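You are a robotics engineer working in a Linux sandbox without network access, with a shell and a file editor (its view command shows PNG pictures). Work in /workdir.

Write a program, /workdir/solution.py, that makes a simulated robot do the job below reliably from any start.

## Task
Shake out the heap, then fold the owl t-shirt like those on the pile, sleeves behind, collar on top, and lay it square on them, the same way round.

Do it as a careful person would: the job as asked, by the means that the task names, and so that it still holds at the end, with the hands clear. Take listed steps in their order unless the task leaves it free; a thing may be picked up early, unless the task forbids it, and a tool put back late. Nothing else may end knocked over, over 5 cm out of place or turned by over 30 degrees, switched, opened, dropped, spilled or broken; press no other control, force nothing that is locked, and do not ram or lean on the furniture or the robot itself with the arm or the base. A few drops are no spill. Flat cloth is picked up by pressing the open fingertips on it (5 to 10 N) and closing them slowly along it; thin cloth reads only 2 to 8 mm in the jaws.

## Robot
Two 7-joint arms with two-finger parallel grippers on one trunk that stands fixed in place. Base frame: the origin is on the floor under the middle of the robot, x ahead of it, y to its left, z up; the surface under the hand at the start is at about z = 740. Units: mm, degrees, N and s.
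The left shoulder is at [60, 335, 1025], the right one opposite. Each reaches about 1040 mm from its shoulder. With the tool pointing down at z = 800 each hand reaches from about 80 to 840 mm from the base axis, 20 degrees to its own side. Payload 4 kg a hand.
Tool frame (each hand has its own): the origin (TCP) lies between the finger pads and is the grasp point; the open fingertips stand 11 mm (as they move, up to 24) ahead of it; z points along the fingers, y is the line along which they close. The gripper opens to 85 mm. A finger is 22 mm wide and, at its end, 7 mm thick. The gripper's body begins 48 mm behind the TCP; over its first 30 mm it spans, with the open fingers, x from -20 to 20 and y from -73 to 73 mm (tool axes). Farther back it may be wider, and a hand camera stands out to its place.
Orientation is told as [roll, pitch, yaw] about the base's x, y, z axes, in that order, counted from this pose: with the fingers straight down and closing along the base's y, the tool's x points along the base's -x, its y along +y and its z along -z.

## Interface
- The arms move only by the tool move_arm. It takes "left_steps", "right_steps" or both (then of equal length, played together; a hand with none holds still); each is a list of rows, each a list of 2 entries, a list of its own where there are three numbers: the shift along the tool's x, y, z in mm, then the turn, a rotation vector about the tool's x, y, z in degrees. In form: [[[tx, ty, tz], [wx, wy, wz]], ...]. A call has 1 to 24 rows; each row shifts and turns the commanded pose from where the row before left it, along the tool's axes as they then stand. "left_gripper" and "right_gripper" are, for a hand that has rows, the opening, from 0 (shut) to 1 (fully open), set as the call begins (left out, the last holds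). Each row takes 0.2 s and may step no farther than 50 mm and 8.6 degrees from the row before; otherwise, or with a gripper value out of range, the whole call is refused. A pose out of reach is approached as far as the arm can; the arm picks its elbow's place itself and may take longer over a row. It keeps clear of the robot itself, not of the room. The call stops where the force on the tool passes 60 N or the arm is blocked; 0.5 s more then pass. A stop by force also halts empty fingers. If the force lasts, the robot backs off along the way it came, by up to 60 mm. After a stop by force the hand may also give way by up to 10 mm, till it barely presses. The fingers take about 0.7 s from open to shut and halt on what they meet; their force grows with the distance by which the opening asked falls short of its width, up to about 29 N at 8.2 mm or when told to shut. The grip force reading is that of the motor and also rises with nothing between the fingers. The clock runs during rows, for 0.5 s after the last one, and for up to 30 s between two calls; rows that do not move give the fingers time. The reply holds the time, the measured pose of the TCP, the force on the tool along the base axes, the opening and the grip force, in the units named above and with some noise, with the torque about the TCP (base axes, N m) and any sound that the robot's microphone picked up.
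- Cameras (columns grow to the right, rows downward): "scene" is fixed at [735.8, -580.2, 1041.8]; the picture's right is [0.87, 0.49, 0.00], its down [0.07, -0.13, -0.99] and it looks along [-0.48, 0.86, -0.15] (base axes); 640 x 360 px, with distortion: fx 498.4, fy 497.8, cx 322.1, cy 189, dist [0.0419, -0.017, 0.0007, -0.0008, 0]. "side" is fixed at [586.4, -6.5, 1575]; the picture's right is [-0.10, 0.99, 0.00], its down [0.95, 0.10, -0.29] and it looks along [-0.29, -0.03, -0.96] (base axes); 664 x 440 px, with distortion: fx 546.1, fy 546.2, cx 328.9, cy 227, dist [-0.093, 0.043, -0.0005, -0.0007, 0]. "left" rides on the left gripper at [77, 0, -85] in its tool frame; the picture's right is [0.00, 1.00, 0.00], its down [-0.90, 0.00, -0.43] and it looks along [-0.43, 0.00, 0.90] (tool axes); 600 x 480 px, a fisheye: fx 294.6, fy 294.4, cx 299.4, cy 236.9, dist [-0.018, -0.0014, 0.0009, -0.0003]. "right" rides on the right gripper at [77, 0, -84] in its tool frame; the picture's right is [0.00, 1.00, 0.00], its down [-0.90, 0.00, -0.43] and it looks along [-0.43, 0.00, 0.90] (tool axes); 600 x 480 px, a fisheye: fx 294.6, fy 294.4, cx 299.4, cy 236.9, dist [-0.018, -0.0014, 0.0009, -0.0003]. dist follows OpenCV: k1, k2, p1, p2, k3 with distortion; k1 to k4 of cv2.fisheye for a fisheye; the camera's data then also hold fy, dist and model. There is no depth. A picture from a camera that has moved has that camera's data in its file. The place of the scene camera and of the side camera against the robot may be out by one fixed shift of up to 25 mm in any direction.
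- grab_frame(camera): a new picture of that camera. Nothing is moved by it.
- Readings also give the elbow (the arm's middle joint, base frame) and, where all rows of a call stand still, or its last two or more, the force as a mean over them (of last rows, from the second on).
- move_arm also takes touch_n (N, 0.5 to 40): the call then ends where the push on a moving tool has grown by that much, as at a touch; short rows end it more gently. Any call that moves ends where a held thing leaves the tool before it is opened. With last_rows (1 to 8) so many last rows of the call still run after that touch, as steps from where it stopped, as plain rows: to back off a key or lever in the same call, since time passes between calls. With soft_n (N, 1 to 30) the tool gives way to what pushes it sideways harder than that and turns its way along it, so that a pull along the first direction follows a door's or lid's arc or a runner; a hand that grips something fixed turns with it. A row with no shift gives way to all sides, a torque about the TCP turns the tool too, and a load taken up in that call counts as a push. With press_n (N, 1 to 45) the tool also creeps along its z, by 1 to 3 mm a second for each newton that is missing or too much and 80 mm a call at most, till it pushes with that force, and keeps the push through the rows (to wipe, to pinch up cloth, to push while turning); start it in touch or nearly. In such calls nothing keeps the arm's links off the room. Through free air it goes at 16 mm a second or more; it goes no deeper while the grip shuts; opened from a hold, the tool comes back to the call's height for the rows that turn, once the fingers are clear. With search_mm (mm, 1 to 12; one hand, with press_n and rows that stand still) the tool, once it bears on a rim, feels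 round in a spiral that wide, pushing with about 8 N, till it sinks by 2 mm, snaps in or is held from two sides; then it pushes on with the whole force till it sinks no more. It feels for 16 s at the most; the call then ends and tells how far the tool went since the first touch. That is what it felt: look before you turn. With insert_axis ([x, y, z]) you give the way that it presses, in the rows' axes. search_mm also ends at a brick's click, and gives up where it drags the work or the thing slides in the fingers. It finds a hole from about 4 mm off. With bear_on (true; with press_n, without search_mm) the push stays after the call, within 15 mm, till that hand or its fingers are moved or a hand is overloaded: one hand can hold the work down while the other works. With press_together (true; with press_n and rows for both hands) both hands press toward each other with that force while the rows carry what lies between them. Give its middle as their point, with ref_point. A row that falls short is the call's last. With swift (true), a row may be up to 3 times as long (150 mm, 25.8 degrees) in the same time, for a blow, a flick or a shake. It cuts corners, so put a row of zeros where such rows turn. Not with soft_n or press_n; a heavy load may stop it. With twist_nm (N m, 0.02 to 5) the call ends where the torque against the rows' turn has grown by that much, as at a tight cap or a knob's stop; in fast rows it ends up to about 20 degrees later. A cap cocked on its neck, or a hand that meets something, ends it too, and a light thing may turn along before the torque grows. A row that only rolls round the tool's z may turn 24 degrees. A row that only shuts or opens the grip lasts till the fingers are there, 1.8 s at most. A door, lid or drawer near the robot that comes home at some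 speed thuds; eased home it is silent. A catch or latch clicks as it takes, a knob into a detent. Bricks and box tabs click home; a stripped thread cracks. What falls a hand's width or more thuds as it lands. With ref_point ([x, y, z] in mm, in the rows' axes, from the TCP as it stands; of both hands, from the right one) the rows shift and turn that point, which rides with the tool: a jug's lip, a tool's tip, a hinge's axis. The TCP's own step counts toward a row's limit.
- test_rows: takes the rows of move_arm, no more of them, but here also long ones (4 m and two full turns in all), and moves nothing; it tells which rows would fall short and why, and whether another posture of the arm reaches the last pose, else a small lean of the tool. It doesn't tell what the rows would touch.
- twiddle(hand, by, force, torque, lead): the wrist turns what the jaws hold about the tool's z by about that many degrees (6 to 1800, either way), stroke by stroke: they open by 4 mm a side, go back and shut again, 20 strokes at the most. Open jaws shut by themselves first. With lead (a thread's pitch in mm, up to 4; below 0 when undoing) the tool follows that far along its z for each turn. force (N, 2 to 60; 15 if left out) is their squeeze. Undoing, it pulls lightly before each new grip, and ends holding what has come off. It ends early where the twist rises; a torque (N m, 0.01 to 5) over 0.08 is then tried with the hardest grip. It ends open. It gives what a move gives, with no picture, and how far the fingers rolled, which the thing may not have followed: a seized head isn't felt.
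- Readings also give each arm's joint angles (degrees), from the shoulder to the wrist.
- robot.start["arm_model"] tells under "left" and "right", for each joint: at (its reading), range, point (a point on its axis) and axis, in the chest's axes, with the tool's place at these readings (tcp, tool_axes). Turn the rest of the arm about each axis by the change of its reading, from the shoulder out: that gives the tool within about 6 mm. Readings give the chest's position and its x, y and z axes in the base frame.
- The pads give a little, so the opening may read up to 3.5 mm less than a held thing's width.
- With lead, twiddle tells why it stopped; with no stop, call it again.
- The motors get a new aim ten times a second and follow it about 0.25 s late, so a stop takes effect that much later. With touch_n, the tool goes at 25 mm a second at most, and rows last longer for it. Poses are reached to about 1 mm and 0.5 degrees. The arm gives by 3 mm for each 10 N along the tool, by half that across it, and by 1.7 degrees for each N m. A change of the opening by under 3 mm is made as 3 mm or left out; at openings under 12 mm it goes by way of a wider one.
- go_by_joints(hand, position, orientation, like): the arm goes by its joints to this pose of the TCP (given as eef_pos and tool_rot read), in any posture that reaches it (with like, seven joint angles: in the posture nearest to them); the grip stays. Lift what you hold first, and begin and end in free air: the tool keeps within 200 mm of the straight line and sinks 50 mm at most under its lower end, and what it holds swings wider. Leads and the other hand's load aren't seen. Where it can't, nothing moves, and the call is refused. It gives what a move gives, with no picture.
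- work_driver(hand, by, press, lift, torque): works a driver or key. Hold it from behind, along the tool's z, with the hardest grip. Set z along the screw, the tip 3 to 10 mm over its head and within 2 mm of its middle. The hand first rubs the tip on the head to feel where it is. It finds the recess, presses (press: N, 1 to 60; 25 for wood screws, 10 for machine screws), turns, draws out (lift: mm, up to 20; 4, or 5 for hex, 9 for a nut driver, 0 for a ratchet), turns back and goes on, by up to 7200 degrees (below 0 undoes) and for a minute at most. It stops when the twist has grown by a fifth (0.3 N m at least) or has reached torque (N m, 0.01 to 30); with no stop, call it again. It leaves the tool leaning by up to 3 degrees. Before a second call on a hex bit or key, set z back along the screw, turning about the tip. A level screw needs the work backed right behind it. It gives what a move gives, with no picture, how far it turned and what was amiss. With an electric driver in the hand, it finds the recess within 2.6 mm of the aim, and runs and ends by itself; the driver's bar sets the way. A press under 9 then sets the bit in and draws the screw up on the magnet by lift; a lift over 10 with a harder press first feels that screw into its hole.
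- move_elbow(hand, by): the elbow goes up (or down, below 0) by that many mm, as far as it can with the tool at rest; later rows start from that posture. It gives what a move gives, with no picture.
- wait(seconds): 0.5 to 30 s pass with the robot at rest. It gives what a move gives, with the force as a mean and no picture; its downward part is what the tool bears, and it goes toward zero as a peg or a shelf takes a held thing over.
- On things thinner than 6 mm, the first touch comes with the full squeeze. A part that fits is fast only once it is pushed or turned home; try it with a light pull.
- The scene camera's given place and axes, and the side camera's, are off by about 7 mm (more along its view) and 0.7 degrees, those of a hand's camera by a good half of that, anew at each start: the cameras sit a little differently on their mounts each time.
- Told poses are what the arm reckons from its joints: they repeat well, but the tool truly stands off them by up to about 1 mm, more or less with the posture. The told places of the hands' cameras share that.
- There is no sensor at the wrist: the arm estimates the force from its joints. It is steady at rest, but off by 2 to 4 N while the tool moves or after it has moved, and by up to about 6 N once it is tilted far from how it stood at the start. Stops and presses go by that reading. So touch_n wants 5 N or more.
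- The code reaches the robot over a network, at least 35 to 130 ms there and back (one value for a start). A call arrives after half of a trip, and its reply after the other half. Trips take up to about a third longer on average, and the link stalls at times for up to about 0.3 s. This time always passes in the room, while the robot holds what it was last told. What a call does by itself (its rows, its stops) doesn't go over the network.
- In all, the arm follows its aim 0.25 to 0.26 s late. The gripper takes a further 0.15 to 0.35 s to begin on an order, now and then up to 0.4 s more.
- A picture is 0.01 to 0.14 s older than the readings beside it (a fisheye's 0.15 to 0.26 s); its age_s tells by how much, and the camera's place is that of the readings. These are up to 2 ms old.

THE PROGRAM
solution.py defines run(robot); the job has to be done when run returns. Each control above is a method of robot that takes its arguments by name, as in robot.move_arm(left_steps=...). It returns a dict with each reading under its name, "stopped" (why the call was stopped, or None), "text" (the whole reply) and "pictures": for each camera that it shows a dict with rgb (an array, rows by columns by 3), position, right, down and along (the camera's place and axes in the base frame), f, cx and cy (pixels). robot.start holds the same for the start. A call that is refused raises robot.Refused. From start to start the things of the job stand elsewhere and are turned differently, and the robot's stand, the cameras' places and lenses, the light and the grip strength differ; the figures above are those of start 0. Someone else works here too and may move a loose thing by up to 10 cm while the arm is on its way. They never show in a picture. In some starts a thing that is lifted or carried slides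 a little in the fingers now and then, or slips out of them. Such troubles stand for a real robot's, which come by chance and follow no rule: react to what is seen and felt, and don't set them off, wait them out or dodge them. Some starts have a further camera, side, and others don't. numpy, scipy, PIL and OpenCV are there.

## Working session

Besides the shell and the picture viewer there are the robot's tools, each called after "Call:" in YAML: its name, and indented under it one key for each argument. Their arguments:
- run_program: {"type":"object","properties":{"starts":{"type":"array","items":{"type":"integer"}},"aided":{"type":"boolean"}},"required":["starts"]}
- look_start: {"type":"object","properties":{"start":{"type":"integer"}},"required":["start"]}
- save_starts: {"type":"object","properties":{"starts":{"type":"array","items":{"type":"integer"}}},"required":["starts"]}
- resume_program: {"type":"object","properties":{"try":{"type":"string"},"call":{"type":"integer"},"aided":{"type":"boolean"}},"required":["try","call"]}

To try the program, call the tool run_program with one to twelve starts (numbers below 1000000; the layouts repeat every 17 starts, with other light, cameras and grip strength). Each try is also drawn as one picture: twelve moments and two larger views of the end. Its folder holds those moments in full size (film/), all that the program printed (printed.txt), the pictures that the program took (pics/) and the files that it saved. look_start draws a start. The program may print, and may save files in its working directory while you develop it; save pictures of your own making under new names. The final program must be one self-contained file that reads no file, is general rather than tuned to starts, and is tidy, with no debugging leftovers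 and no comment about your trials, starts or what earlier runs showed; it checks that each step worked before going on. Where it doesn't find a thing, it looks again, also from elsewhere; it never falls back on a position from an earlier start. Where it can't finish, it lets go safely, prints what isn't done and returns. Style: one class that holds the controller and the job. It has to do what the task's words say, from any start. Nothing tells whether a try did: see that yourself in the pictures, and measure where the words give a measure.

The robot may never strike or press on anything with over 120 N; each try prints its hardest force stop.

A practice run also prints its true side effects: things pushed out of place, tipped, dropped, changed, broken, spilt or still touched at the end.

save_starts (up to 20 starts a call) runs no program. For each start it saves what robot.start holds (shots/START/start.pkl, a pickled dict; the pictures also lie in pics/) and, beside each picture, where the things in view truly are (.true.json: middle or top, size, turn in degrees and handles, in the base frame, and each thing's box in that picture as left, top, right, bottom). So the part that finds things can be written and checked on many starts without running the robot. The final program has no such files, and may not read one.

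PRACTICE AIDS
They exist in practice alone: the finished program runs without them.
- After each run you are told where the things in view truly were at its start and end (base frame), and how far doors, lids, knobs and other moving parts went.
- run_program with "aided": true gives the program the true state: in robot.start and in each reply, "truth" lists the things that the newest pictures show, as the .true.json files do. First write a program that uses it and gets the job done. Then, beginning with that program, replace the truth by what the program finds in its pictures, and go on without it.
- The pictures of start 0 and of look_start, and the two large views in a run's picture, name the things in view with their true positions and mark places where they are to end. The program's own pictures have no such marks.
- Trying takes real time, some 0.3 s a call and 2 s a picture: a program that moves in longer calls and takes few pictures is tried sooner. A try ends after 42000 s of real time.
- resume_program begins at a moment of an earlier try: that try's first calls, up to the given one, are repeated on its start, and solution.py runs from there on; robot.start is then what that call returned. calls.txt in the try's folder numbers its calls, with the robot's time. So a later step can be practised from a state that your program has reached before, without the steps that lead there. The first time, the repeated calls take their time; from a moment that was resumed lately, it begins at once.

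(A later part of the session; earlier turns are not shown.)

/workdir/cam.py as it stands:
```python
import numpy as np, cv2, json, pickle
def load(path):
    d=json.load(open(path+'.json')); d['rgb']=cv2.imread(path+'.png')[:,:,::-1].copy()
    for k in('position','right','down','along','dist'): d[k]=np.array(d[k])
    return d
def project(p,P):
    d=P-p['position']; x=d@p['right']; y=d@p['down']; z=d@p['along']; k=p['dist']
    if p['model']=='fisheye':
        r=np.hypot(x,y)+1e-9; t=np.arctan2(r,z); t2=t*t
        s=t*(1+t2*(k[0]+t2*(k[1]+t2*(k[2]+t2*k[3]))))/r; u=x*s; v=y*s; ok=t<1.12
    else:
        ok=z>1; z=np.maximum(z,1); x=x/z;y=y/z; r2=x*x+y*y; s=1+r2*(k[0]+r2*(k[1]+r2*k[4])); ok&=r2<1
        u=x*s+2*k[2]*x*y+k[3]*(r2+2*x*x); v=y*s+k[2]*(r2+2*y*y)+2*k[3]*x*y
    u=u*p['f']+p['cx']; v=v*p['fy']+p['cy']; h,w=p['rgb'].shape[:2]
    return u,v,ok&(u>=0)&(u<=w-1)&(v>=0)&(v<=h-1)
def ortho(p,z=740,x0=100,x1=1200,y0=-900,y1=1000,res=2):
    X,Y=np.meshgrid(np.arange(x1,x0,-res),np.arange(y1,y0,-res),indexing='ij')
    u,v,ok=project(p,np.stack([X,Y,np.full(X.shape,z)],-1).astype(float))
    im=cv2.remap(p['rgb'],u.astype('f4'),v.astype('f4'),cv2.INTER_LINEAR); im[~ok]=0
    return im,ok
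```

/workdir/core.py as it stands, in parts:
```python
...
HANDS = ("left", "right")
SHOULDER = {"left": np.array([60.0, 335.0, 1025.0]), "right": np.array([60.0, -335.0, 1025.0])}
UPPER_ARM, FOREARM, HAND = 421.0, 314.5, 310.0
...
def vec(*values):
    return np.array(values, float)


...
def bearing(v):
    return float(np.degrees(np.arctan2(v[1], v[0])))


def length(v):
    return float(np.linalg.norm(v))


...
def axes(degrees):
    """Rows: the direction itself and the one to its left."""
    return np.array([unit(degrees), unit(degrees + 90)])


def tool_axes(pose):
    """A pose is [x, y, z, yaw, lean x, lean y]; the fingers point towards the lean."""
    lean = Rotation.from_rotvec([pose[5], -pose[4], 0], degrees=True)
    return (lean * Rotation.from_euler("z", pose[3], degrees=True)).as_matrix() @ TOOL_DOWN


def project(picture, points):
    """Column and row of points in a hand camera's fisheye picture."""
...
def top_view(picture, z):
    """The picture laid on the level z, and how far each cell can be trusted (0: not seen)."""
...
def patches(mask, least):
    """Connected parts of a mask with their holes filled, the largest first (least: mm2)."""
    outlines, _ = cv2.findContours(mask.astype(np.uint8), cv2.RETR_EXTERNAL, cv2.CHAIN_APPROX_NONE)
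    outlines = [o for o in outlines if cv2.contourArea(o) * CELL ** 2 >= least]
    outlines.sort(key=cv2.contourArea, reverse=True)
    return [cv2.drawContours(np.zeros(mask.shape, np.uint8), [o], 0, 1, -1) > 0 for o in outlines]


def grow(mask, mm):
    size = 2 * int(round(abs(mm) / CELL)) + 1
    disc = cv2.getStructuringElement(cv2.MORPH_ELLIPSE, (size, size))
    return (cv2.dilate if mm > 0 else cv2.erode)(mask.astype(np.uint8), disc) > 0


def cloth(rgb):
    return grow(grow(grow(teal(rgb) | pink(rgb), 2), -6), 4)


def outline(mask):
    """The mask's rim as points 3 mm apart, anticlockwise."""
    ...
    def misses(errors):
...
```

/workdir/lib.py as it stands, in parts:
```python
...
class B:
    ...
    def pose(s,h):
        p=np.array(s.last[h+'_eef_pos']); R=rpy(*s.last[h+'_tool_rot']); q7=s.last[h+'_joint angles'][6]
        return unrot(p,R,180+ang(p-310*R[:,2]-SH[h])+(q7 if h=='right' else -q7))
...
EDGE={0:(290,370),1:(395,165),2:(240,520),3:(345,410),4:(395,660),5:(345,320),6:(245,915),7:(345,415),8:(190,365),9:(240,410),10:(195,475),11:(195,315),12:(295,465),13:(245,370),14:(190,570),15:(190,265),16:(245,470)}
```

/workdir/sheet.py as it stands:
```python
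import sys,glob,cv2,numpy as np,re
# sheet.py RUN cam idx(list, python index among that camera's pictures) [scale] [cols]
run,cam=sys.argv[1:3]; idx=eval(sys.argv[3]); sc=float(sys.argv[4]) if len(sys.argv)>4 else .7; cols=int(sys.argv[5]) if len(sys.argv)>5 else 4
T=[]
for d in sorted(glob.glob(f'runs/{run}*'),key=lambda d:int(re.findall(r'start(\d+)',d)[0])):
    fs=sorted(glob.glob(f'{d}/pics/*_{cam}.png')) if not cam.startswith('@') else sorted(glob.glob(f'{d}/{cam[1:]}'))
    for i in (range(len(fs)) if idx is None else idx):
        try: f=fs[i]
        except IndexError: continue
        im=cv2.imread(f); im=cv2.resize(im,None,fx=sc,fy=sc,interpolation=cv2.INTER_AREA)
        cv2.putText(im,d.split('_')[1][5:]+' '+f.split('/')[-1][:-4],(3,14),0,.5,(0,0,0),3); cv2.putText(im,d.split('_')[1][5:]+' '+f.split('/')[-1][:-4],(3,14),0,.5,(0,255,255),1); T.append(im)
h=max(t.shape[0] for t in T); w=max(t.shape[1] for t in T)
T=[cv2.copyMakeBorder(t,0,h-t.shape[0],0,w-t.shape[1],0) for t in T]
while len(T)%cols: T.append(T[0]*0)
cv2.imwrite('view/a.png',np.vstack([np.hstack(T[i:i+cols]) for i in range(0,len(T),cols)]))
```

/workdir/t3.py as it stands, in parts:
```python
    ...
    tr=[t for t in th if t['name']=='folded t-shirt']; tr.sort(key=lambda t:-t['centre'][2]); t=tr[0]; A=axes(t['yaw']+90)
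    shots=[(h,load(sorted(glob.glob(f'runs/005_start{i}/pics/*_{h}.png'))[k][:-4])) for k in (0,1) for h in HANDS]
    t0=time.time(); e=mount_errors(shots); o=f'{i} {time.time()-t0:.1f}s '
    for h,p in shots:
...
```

View /workdir/view/b.png

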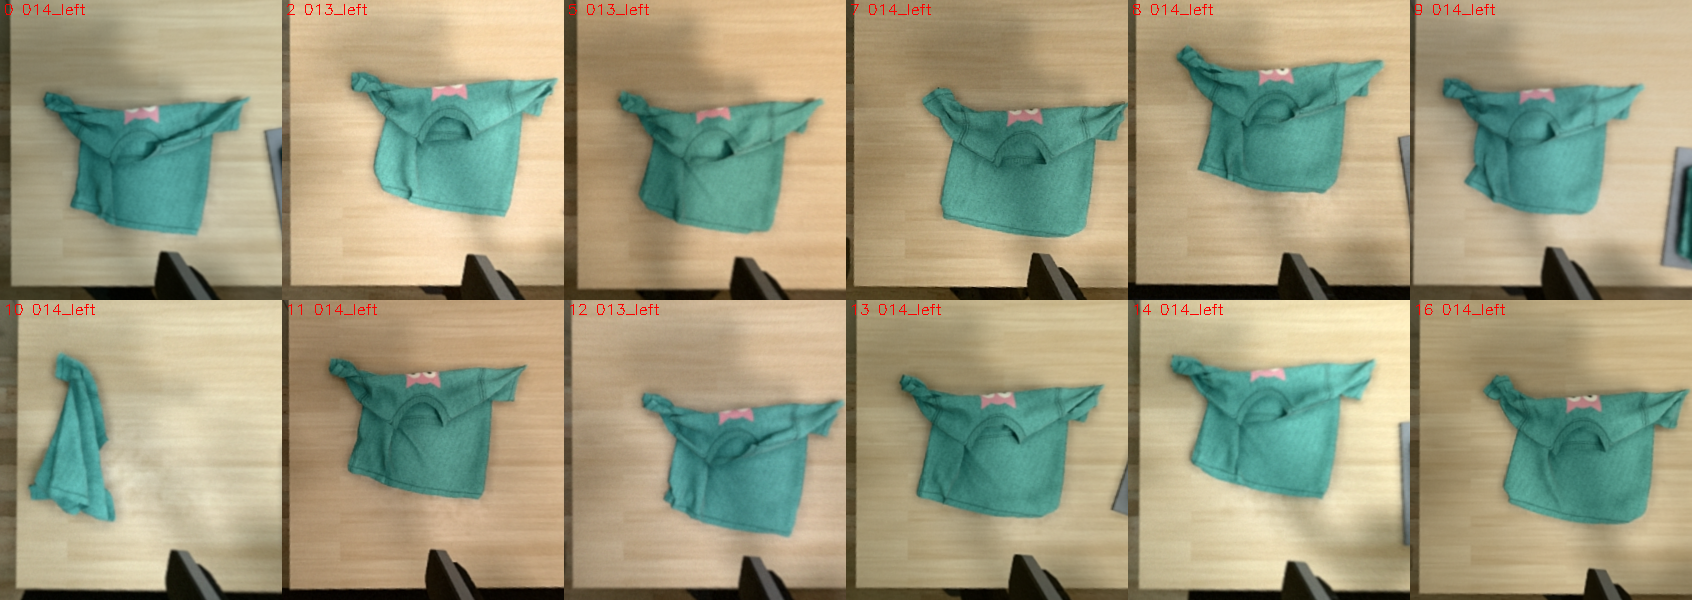

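View /workdir/view/a.png

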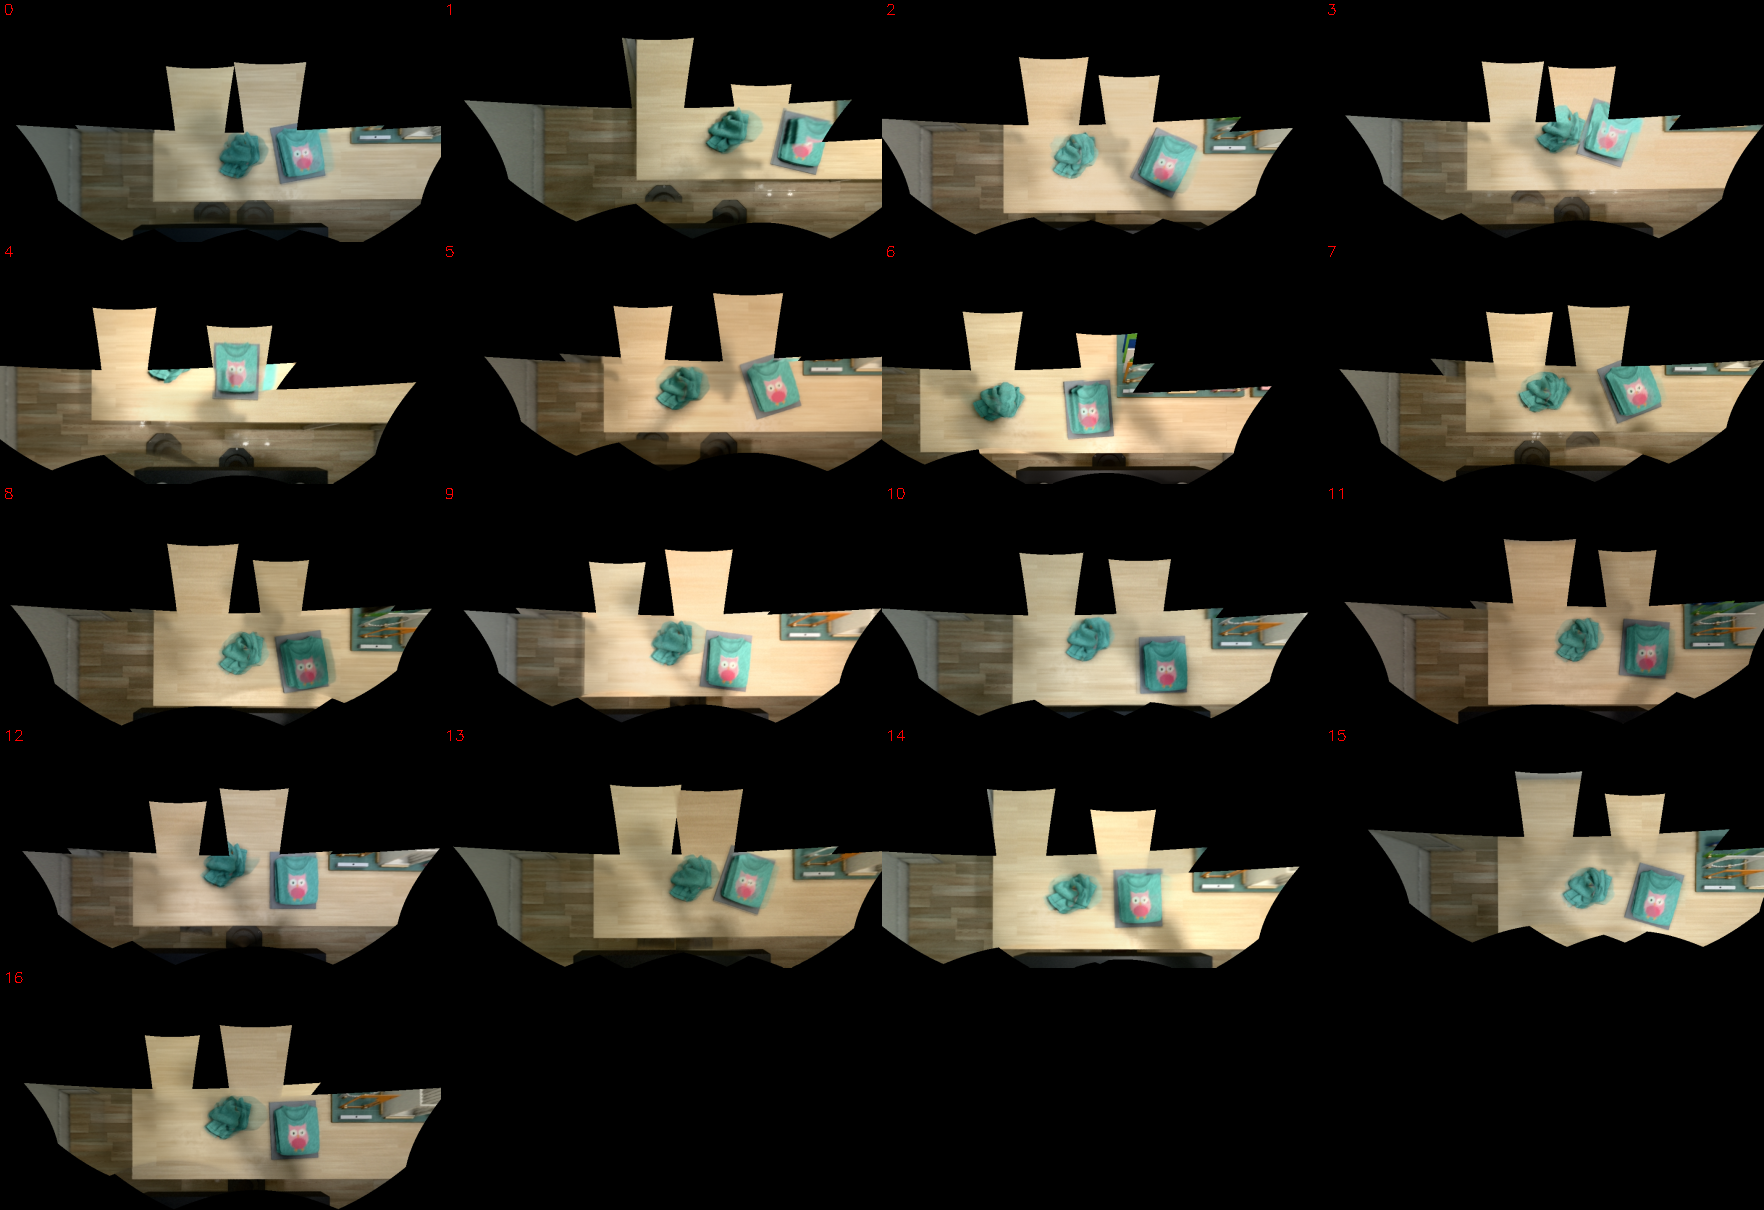

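```bash
cd /workdir && python - <<'E'
import re
s=open('core.py').read()
s=s.replace('''    if DEBUG: print([(i,j,len(a)) for i,j,a,b in pairs], np.median(np.abs(misses(errors*0))).round(2), np.median(np.abs(misses(errors))).round(2))
''','').replace('DEBUG=True\n','\n')
open('core.py','w').write(s)
E
cat > arm.py <<'E'
from core import *

TIP = 24.0
LEANS = np.array(sorted(itertools.product(range(-72, 73, 3), repeat=2), key=length), float)
LEANS = LEANS[np.linalg.norm(LEANS, axis=1) <= 72]
# Balls that fill a hand: x, y, z in the tool's axes, and radius.
HAND_BALLS = np.array([[0, 0, 0, 18], [0, 42, -55, 24], [0, -42, -55, 24], [0, 0, -115, 48], [77, 0, -92, 32],
                       [0, 0, -180, 50], [0, 0, -245, 50], [0, 0, -310, 55]], float)


def pointing(lean):
    angle = np.radians(np.linalg.norm(lean, axis=-1, keepdims=True))
    return np.concatenate([np.radians(lean) * np.sinc(angle / np.pi), -np.cos(angle)], -1)


def arm_posture(hand, tip, fingers):
    """Elbow and wrist with the elbow up, and by how much the arm is overtaxed (mm)."""
    wrist = tip - (HAND + TIP) * fingers - SHOULDER[hand]
    reach = np.linalg.norm(wrist, axis=-1, keepdims=True)
    out = wrist / reach
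    up = vec(0, 0, 1) - out * out[..., 2:]
    up /= np.linalg.norm(up, axis=-1, keepdims=True) + 1e-9
    span = np.clip(reach, 250, 733)
    along = (UPPER_ARM ** 2 - FOREARM ** 2 + span ** 2) / (2 * span)
    elbow = out * along + up * np.sqrt(UPPER_ARM ** 2 - along ** 2)
    bend = np.degrees(np.arccos(np.clip(np.sum((out * span - elbow) * fingers, -1) / FOREARM, -1, 1)))
    strain = np.maximum(0, np.abs(reach[..., 0] - 497) - 217) + 5 * np.maximum(0, bend - 106)
    return elbow + SHOULDER[hand], wrist + SHOULDER[hand], strain


def eased(hand, pose, leans=LEANS, back=0.0):
    """The pose with the least added lean that the arm is at ease with; back: drawn back along the fingers."""
    leans = pose[4:] + leans
    fingers = pointing(leans)
    tips = pose[:3] - back * fingers
    best = np.argmin(arm_posture(hand, tips, fingers)[2] + np.arange(len(leans)) * 1e-5)
    return vec(*tips[best], pose[3], *leans[best])


def easy_yaw(hand, pose):
    """The yaw at which the wrist's last joint stands in the middle of its range."""
    return 180 + bearing(pose[:3] - (HAND + TIP) * pointing(pose[4:]) - SHOULDER[hand])


def arm_balls(hand, pose):
    frame = tool_axes(pose)
    elbow, wrist, _ = arm_posture(hand, pose[:3], frame[:, 2])
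    links = np.vstack([np.linspace(SHOULDER[hand], elbow, 5)[1:], np.linspace(elbow, wrist, 4)[1:-1]])
    centres = np.vstack([pose[:3] + (HAND_BALLS[:, :3] - vec(0, 0, TIP)) @ frame.T, links])
    return np.column_stack([centres, np.concatenate([HAND_BALLS[:, 3], [55] * len(links)])])


def arm_gap(a, b):
    """The least gap between two arms, given as balls (moment, ball, x y z radius)."""
    a, b = a[..., :, None, :], b[..., None, :, :]
    return float(np.min(np.linalg.norm(a[..., :3] - b[..., :3], axis=-1) - a[..., 3] - b[..., 3]))
E
python - <<'E'
import sys; sys.path.insert(0,'/workdir')
from arm import *
import pickle
for i in (0,1,4,6):
    s=pickle.load(open(f'/workdir/shots/{i}/start.pkl','rb'))
    for h in HANDS:
        p=np.array(s[h+'_eef_pos'])-vec(0,0,24); print(i,h,p,arm_posture(h,p,vec(0,0,-1)),s[h+'_elbow'])
for h,xy in (('left',(250,350)),('left',(250,200)),('left',(300,335)),('right',(445,520)),('right',(815,290)),('right',(551,470))):
    print(h,xy,eased(h,vec(*xy,742,0,0,0)),eased(h,vec(*xy,1190,0,0,0)))
E
```

```text
0 left [ 435.4  146.8 1061.1] (array([ 156.19608247,  286.77383399, 1432.01541799]), array([ 435.4,  146.8, 1395.1]), np.float64(0.0)) [192.0, 343.0, 1424.0]
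0 right [ 418.6 -189.3 1085.3] (array([ 127.83816928, -307.4371967 , 1439.583254  ]), array([ 418.6, -189.3, 1419.3]), np.float64(0.0)) [157.1, -362.9, 1433.2]
1 left [ 539.7   65.  1084.4] (array([ 268.73201276,  217.51481458, 1371.22128474]), array([ 539.7,   65. , 1418.4]), np.float64(0.0)) [290.0, 249.9, 1367.9]
1 right [ 414.8 -427.7 1011.5] (array([ 124.77249056, -351.92336492, 1440.64302472]), array([ 414.8, -427.7, 1345.5]), np.float64(0.0)) [194.9, -210.9, 1405.0]
4 left [ 474.7  506.2 1032.7] (array([ 188.58533864,  388.083699  , 1422.3524021 ]), array([ 474.7,  506.2, 1366.7]), np.float64(0.0)) [213.1, 339.1, 1416.8]
4 right [ 374.2  -40.2 1042.3] (array([ 148.00779743, -252.42616588, 1428.3326039 ]), array([ 374.2,  -40.2, 1376.3]), np.float64(0.0)) [162.1, -265.9, 1427.9]
6 left [ 488.7  572.1 1008.6] (array([ 218.92571201,  422.89663242, 1404.81284859]), array([ 488.7,  572.1, 1342.6]), np.float64(0.0)) [261.9, 359.9, 1392.9]
6 right [ 374.9   28.3 1015.3] (array([ 172.68541086, -204.99488802, 1409.24168035]), array([ 374.9,   28.3, 1349.3]), np.float64(0.0)) [174.2, -204.8, 1410.0]
left (250, 350) [250. 350. 742.   0. -15.  -3.] [ 250.  350. 1190.    0.    3.    0.]
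left (250, 200) [250. 200. 742.   0.  -6.   6.] [ 250.  200. 1190.    0.    0.    0.]
left (300, 335) [300. 335. 742.   0.  -6.  -6.] [ 300.  335. 1190.    0.    0.    0.]
right (445, 520) [445. 520. 742.   0.  18.  39.] [ 445.  520. 1190.    0.   27.   57.]
right (815, 290) [815. 290. 742.   0.  39.  39.] [ 815.  290. 1190.    0.   60.   39.]
right (551, 470) [551. 470. 742.   0.  21.  39.] [ 551.  470. 1190.    0.   30.   57.]
```

```bash
cd /workdir && python sheet.py 005_start11 left "[1,2,3,-1]" 0.7 4
```

```text
(no output)
```

View /workdir/view/a.png

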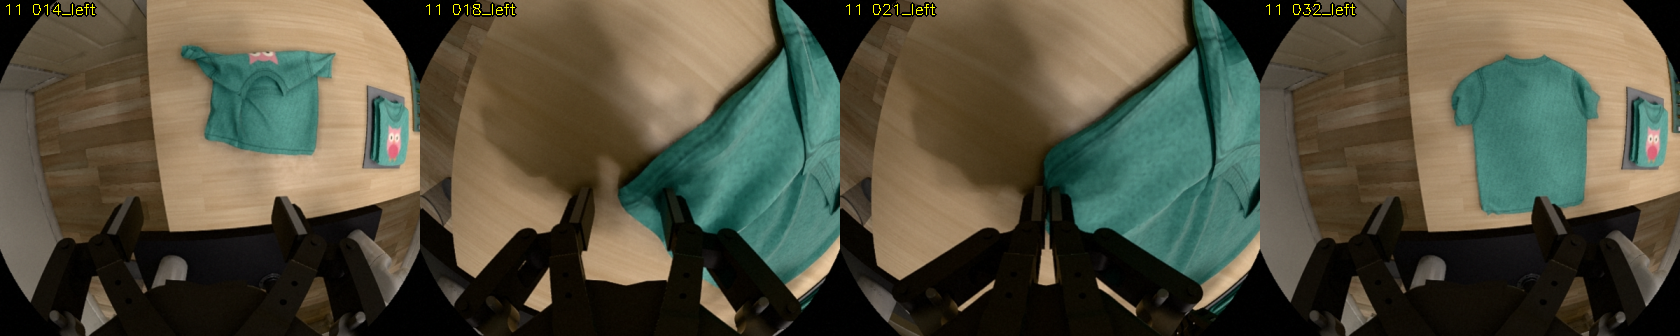

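```bash
cd /workdir && cat > see.py <<'E'
from arm import *
from collections import namedtuple

# The shirt as it lies flat (mm).
BODY_WIDTH, BODY_LENGTH = 320.0, 428.0

Frame = namedtuple("Frame", "origin heading")


def at(frame, along, across=0.0):
    return frame.origin + vec(along, across) @ axes(frame.heading)


def within(frame, points):
    """Coordinates of points along and across a frame."""
    return np.moveaxis((points - frame.origin) @ axes(frame.heading).T, -1, 0)


def cells(points):
    index = np.clip(np.round((points - ORIGIN) / CELL).astype(int), 0, np.array(GRID.shape[:2]) - 1)
    return index[..., 0], index[..., 1]


def overview(pictures, z):
    """Top view of the level z: its colours, where every picture shows cloth, and what is seen at all."""
    views = [top_view(picture, z) for picture in pictures]
    total = sum(weight for _, weight in views)
    rgb = sum(rgb * weight[..., None] for rgb, weight in views) / np.maximum(total, 1e-9)[..., None]
    seen = np.any([weight > 0.08 for _, weight in views], 0)
    return rgb, seen & np.all([cloth(colours) | (weight <= 0.08) for colours, weight in views], 0), seen


def table_top(rgb, seen, inside):
    """The table round a point on it: it ends where the picture gets darker along a straight line."""
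    light = np.log(cv2.GaussianBlur(rgb.max(-1), (0, 0), 1.0) + 5)
    light[~grow(seen, -6) | grow(cloth(rgb), 24)] = np.nan
    way, span = np.arange(60, 900, CELL), np.arange(-300, 301, 12.0)
    top = np.ones(GRID.shape[:2], bool)
    for side in (0, 90, 180, 270):
        best = (0.2, None, None)
        for heading in side + np.arange(-12, 13, 2.0):
            rows = light[cells(inside + np.stack(np.meshgrid(way, span, indexing="ij"), -1) @ axes(heading))]
            drops = rows[:-6] - rows[6:]
            known = np.isfinite(drops)
            drop = np.where(known, np.clip(drops, -0.6, 0.6), 0).sum(1) / np.maximum(known.sum(1), 25)
            drop = ndimage.uniform_filter1d(drop, 5)
            if drop.max() > best[0]:
                best = (drop.max(), heading, way[drop.argmax() + 3])
        if best[1] is not None:
            top &= within(Frame(inside, best[1]), GRID)[0] < best[2]
    return top


def meeting_point(origins, directions):
    """The point that is nearest to all these rays."""
    across = [np.eye(3) - np.outer(d, d) / (d @ d) for d in directions]
    return np.linalg.solve(sum(across), sum(a @ o for a, o in zip(across, origins)))


def find_hem(mask):
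    """The end of the cloth that is most like the shirt's hem, and how well it fits (0 to 1)."""
    points, depth = GRID[mask][::3], 130.0

    def fit(heading):
        along, across = within(Frame(0.0, heading), points)
        start = np.percentile(along, 1) - 3
        band = across[along < start + depth]
        inside = np.sum(np.abs(band - band.mean()) < BODY_WIDTH / 2)
        score = inside / (BODY_WIDTH * depth / (3 * CELL ** 2) + len(band) - inside)
        return score, Frame(vec(start, band.mean()) @ axes(heading), heading)

    return max((fit(heading) for heading in np.arange(-180, 180, 2.0)), key=lambda found: found[0])


def hem_corners(rim, hem):
    """The left and the right corner, as seen from the hem."""
    along, across = within(hem, rim)
    return [rim[np.argmax(np.where(along < 90, side * across - along, -np.inf))] for side in (1, -1)]


def body_frame(rim, hem):
    """From the middle of the hem through the middle of the neck; and the length to the collar."""
    along, across = within(hem, rim)
    lower = (along > 30) & (along < 110)
    middle = np.mean([np.median(across[lower & (side * across > 0)]) for side in (1, -1)])
    top = (along > along.max() - 60) & (np.abs(across - middle) < 150)
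    peaks = [rim[top][np.argmax((along + 0.12 * side * across)[top])] for side in (1, -1)]
    origin = at(hem, np.median(along[(along < 40) & (np.abs(across - middle) < 110)]), middle)
    neck = np.mean(peaks, 0)
    return Frame(origin, bearing(neck - origin)), length(neck - origin), length(peaks[0] - peaks[1])


def farthest_pair(rim):
    spans = np.linalg.norm(rim[:, None] - rim[None], axis=-1)
    return rim[list(np.unravel_index(spans.argmax(), spans.shape))]


def inward(mask, point):
    """The bearing from a corner of the cloth into it."""
    near = GRID[mask]
    return bearing(near[np.linalg.norm(near - point, axis=1) < 40].mean(0) - point)
E
cat > t5.py <<'E'
from see import *
from cam import load
from lib import EDGE
import glob,time
T=[]
for i in (0,12,16,9,2,10,7,13,8,11,5,14):
  for k in (0,1,-1):
    pics=[load(sorted(glob.glob(f'runs/005_start{i}/pics/*_{h}.png'))[k][:-4]) for h in HANDS]
    t0=time.time(); rgb,mask,seen=overview(pics,TABLE+4); x0,y1=EDGE[i]
    ps=[p for p in patches(mask,10000)]; p=min(ps,key=lambda p:length(GRID[p].mean(0)-vec(x0+250,y1-300)))
    rim=outline(p); sc,hem=find_hem(p); c=hem_corners(rim,hem)
    o=f'{i} {k} area {p.sum()*4/1e3:.0f} hem {sc:.2f} {hem.heading} span {length(c[0]-c[1]):.0f} far {length(np.diff(farthest_pair(rim),axis=0)):.0f}'
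    if k==-1 and sc>.8: f,l,n=body_frame(rim,hem); o+=f' head {f.heading:.1f} len {l:.0f} neck {n:.0f}'
    if k==0:
        top=table_top(rgb,seen,GRID[p].mean(0)); g=GRID[top]; o+=f' table {g.min(0)} {g.max(0)} true {x0,y1}'
    print(o,f'{time.time()-t0:.1f}s')
E
python t5.py
```

```text
0 0 area 28 hem 0.61 -130.0 span 226 far 244 table [  290. -1000.] [1248.  366.] true (290, 370) 0.3s
0 1 area 80 hem 0.86 -14.0 span 278 far 447 0.2s
0 -1 area 126 hem 0.87 160.0 span 265 far 495 head 154.3 len 453 neck 3 0.2s
12 0 area 25 hem 0.57 34.0 span 150 far 240 table [  298. -1000.] [1248.  462.] true (295, 465) 0.2s
12 1 area 82 hem 0.89 -14.0 span 280 far 444 0.1s
12 -1 area 121 hem 0.86 -168.0 span 342 far 495 head -154.9 len 449 neck 3 0.1s
16 0 area 28 hem 0.60 -144.0 span 186 far 240 table [  244. -1000.] [1248.  466.] true (245, 470) 0.2s
16 1 area 88 hem 0.93 -8.0 span 284 far 454 0.1s
16 -1 area 114 hem 0.89 -174.0 span 320 far 470 head -176.2 len 414 neck 191 0.2s
9 0 area 27 hem 0.59 -132.0 span 214 far 235 table [  238. -1000.] [1248.  416.] true (240, 410) 0.2s
9 1 area 79 hem 0.84 -8.0 span 277 far 436 0.1s
9 -1 area 124 hem 0.87 156.0 span 330 far 489 head 149.5 len 453 neck 6 0.2s
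2 0 area 27 hem 0.61 -130.0 span 227 far 245 table [  228. -1000.] [1248.  516.] true (240, 520) 0.2s
2 1 area 81 hem 0.91 -14.0 span 272 far 445 0.1s
2 -1 area 121 hem 0.86 -80.0 span 331 far 502 head -68.6 len 401 neck 0 0.2s
10 0 area 30 hem 0.63 -134.0 span 222 far 242 table [  200. -1000.] [1248.  472.] true (195, 475) 0.2s
10 1 area 37 hem 0.73 -100.0 span 321 far 382 0.1s
10 -1 area 36 hem 0.72 -100.0 span 317 far 380 0.1s
7 0 area 28 hem 0.60 10.0 span 144 far 241 table [  188. -1000.] [1248.  414.] true (345, 415) 0.2s
7 1 area 89 hem 0.95 -8.0 span 296 far 462 0.1s
7 -1 area 122 hem 0.88 -170.0 span 331 far 483 head -162.5 len 449 neck 2 0.2s
13 0 area 28 hem 0.62 -134.0 span 224 far 245 table [  184. -1000.] [1248.  368.] true (245, 370) 0.2s
13 1 area 83 hem 0.92 -10.0 span 293 far 460 0.1s
13 -1 area 118 hem 0.88 -172.0 span 289 far 489 head -160.9 len 441 neck 5 0.2s
8 0 area 27 hem 0.60 -140.0 span 219 far 240 table [  186. -1000.] [1248.  364.] true (190, 365) 0.2s
8 1 area 84 hem 0.89 -8.0 span 275 far 457 0.1s
8 -1 area 130 hem 0.87 148.0 span 303 far 496 head 145.2 len 463 neck 12 0.2s
11 0 area 27 hem 0.60 -136.0 span 217 far 235 table [  198. -1000.] [1248.  308.] true (195, 315) 0.2s
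11 1 area 82 hem 0.91 -14.0 span 291 far 443 0.2s
11 -1 area 125 hem 0.87 -166.0 span 342 far 495 head -153.5 len 457 neck 18 0.2s
5 0 area 25 hem 0.56 -142.0 span 222 far 245 table [  344. -1000.] [1248.  320.] true (345, 320) 0.2s
5 1 area 78 hem 0.87 -12.0 span 271 far 433 0.2s
5 -1 area 116 hem 0.89 164.0 span 336 far 472 head 154.9 len 430 neck 3 0.2s
14 0 area 28 hem 0.60 -154.0 span 194 far 240 table [  188. -1000.] [1248.  568.] true (190, 570) 0.2s
14 1 area 81 hem 0.88 -12.0 span 279 far 442 0.1s
14 -1 area 117 hem 0.94 -170.0 span 289 far 480 head -157.4 len 414 neck 2 0.2s
```

```bash
cd /workdir && python - <<'E'
s=open('see.py').read()
a=s.index('def table_top'); b=s.index('def meeting_point')
s=s[:a]+'''def table_top(rgb, seen, inside):
    """The table round a point on it: it ends where the picture first gets darker along a straight line."""
    light = np.log(cv2.GaussianBlur(rgb.max(-1), (0, 0), 1.0) + 5)
    light[~grow(seen, -6) | grow(cloth(rgb), 40)] = np.nan
    way = np.arange(60, 900, CELL)
    samples = np.stack(np.meshgrid(way, np.arange(-300, 301, 12.0), indexing="ij"), -1)
    top = np.ones(GRID.shape[:2], bool)
    for side in (0, 90, 180, 270):
        headings = side + np.arange(-10, 11, 1.0)
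        rows = np.array([light[cells(inside + samples @ axes(heading))] for heading in headings])
        drops = np.clip(rows[:, :-6] - rows[:, 6:], -0.5, 0.5)
        drop = np.nansum(drops, 2) / np.maximum(np.isfinite(drops).sum(2), 25)
        drop = ndimage.uniform_filter1d(drop, 5, axis=1)
        edges = np.flatnonzero(drop.max(0) > 0.2)
        if len(edges):
            window = drop[:, :edges[0] + 15]
            turn, step = np.unravel_index(window.argmax(), window.shape)
            top &= within(Frame(inside, headings[turn]), GRID)[0] < way[step + 3]
    return top


'''+s[b:]
a=s.index('def find_hem'); b=s.index('def hem_corners')
s=s[:a]+'''def find_hem(rim):
    """The end of the cloth that is most like the shirt's hem, and by how much it differs from one (mm)."""

    def fit(heading):
        along, across = within(Frame(0.0, heading), rim)
        start = along.min()
        slices = [across[np.abs(along - start - depth) < 6] for depth in (30, 55, 80, 105, 130)]
        if not all(map(len, slices)):
            return np.inf, None
        left, right = np.array([(s.max(), s.min()) for s in slices]).T
        middle, width = np.mean(left + right) / 2, np.mean(left - right)
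        ends = [along[np.abs(across - middle - offset) < 6] for offset in np.linspace(-0.42, 0.42, 7) * width]
        end = np.array([e.min() for e in ends])
        misfit = left.std() + right.std() + 2 * end.std() + abs(width - BODY_WIDTH) / 4
        return misfit, Frame(vec(np.median(end), middle) @ axes(heading), heading)

    return min((fit(heading) for heading in np.arange(-180, 180, 2.0)), key=lambda found: found[0])


'''+s[b:]
open('see.py','w').write(s)
t=open('t5.py').read().replace('find_hem(p)','find_hem(rim)').replace('sc>.8','sc<40').replace("for k in (0,1,-1)","for k in (0,1,-1)")
t=t.replace("import glob,time","import glob,time,core,see\ndef tv(picture,z,old=core.top_view):\n    rgb,w=old(picture,z); dark=grow(rgb.max(-1)<50,8); u,v=project(picture,np.dstack([GRID,np.full(GRID.shape[:2],z)])); w=np.where((w==0)&(np.abs(u-300)<200)&(v>200)&(v<330)&~dark,0.1,w); return rgb,w\n").replace("    t0=time.time(); rgb","    see.top_view=tv if k==-1 else core.top_view\n    t0=time.time(); rgb")
open('t5.py','w').write(t)
E
python t5.py
```

```text
0 0 area 28 hem 69.21 -118.0 span 190 far 244 table [  284. -1000.] [1248.  366.] true (290, 370) 0.3s
0 1 area 80 hem 26.56 -12.0 span 278 far 447 0.1s
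0 -1 area 136 hem 16.53 0.0 span 293 far 495 head 2.1 len 422 neck 103 0.2s
12 0 area 25 hem 78.25 46.0 span 207 far 240 table [  298. -1000.] [1248.  462.] true (295, 465) 0.2s
12 1 area 82 hem 21.69 -12.0 span 280 far 444 0.1s
12 -1 area 130 hem 18.56 0.0 span 300 far 487 head 1.4 len 414 neck 101 0.2s
16 0 area 28 hem 66.86 -134.0 span 189 far 240 table [  244. -1000.] [1248.  466.] true (245, 470) 0.2s
16 1 area 88 hem 23.20 -10.0 span 284 far 454 0.1s
16 -1 area 127 hem 22.29 -2.0 span 273 far 468 head -3.1 len 418 neck 100 0.2s
9 0 area 27 hem 67.50 -122.0 span 189 far 235 table [  232. -1000.] [1248.  418.] true (240, 410) 0.2s
9 1 area 79 hem 31.42 -10.0 span 271 far 436 0.1s
9 -1 area 129 hem 17.20 -4.0 span 287 far 486 head -3.6 len 414 neck 96 0.2s
2 0 area 27 hem 72.73 -138.0 span 229 far 245 table [  234. -1000.] [1248.  516.] true (240, 520) 0.2s
2 1 area 81 hem 25.13 -12.0 span 272 far 445 0.1s
2 -1 area 130 hem 52.24 -4.0 span 300 far 497 0.2s
10 0 area 30 hem 68.47 -118.0 span 183 far 242 table [  202. -1000.] [1248.  478.] true (195, 475) 0.2s
10 1 area 37 hem 61.21 -106.0 span 319 far 382 0.1s
10 -1 area 36 hem 59.31 -108.0 span 317 far 380 0.2s
7 0 area 28 hem 62.37 -144.0 span 178 far 241 table [  344. -1000.] [1248.  418.] true (345, 415) 0.2s
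7 1 area 89 hem 17.00 -8.0 span 296 far 462 0.1s
7 -1 area 133 hem 15.59 -6.0 span 299 far 480 head -10.1 len 420 neck 105 0.2s
13 0 area 28 hem 69.69 -124.0 span 192 far 245 table [  236. -1000.] [1248.  368.] true (245, 370) 0.2s
13 1 area 83 hem 18.43 -10.0 span 293 far 460 0.1s
13 -1 area 128 hem 7.43 -6.0 span 309 far 489 head -6.7 len 409 neck 99 0.2s
8 0 area 27 hem 68.59 -128.0 span 190 far 240 table [  174. -1000.] [1248.  368.] true (190, 365) 0.2s
8 1 area 84 hem 27.10 -10.0 span 275 far 457 0.1s
8 -1 area 135 hem 15.21 -4.0 span 261 far 491 head -4.1 len 425 neck 100 0.2s
11 0 area 27 hem 69.26 -122.0 span 184 far 235 table [  184. -1000.] [1248.  308.] true (195, 315) 0.2s
11 1 area 82 hem 21.83 -12.0 span 291 far 443 0.1s
11 -1 area 131 hem 30.63 -2.0 span 295 far 483 head 0.8 len 414 neck 101 0.2s
5 0 area 25 hem 69.87 -130.0 span 188 far 245 table [  344. -1000.] [1248.  320.] true (345, 320) 0.3s
5 1 area 78 hem 24.74 -12.0 span 271 far 433 0.1s
5 -1 area 126 hem 13.33 -2.0 span 287 far 471 head -0.7 len 402 neck 79 0.2s
14 0 area 28 hem 62.99 -146.0 span 196 far 240 table [  188. -1000.] [1248.  568.] true (190, 570) 0.3s
14 1 area 81 hem 20.47 -14.0 span 279 far 442 0.2s
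14 -1 area 117 hem 29.14 -82.0 span 362 far 480 head -78.7 len 357 neck 3 0.2s
```

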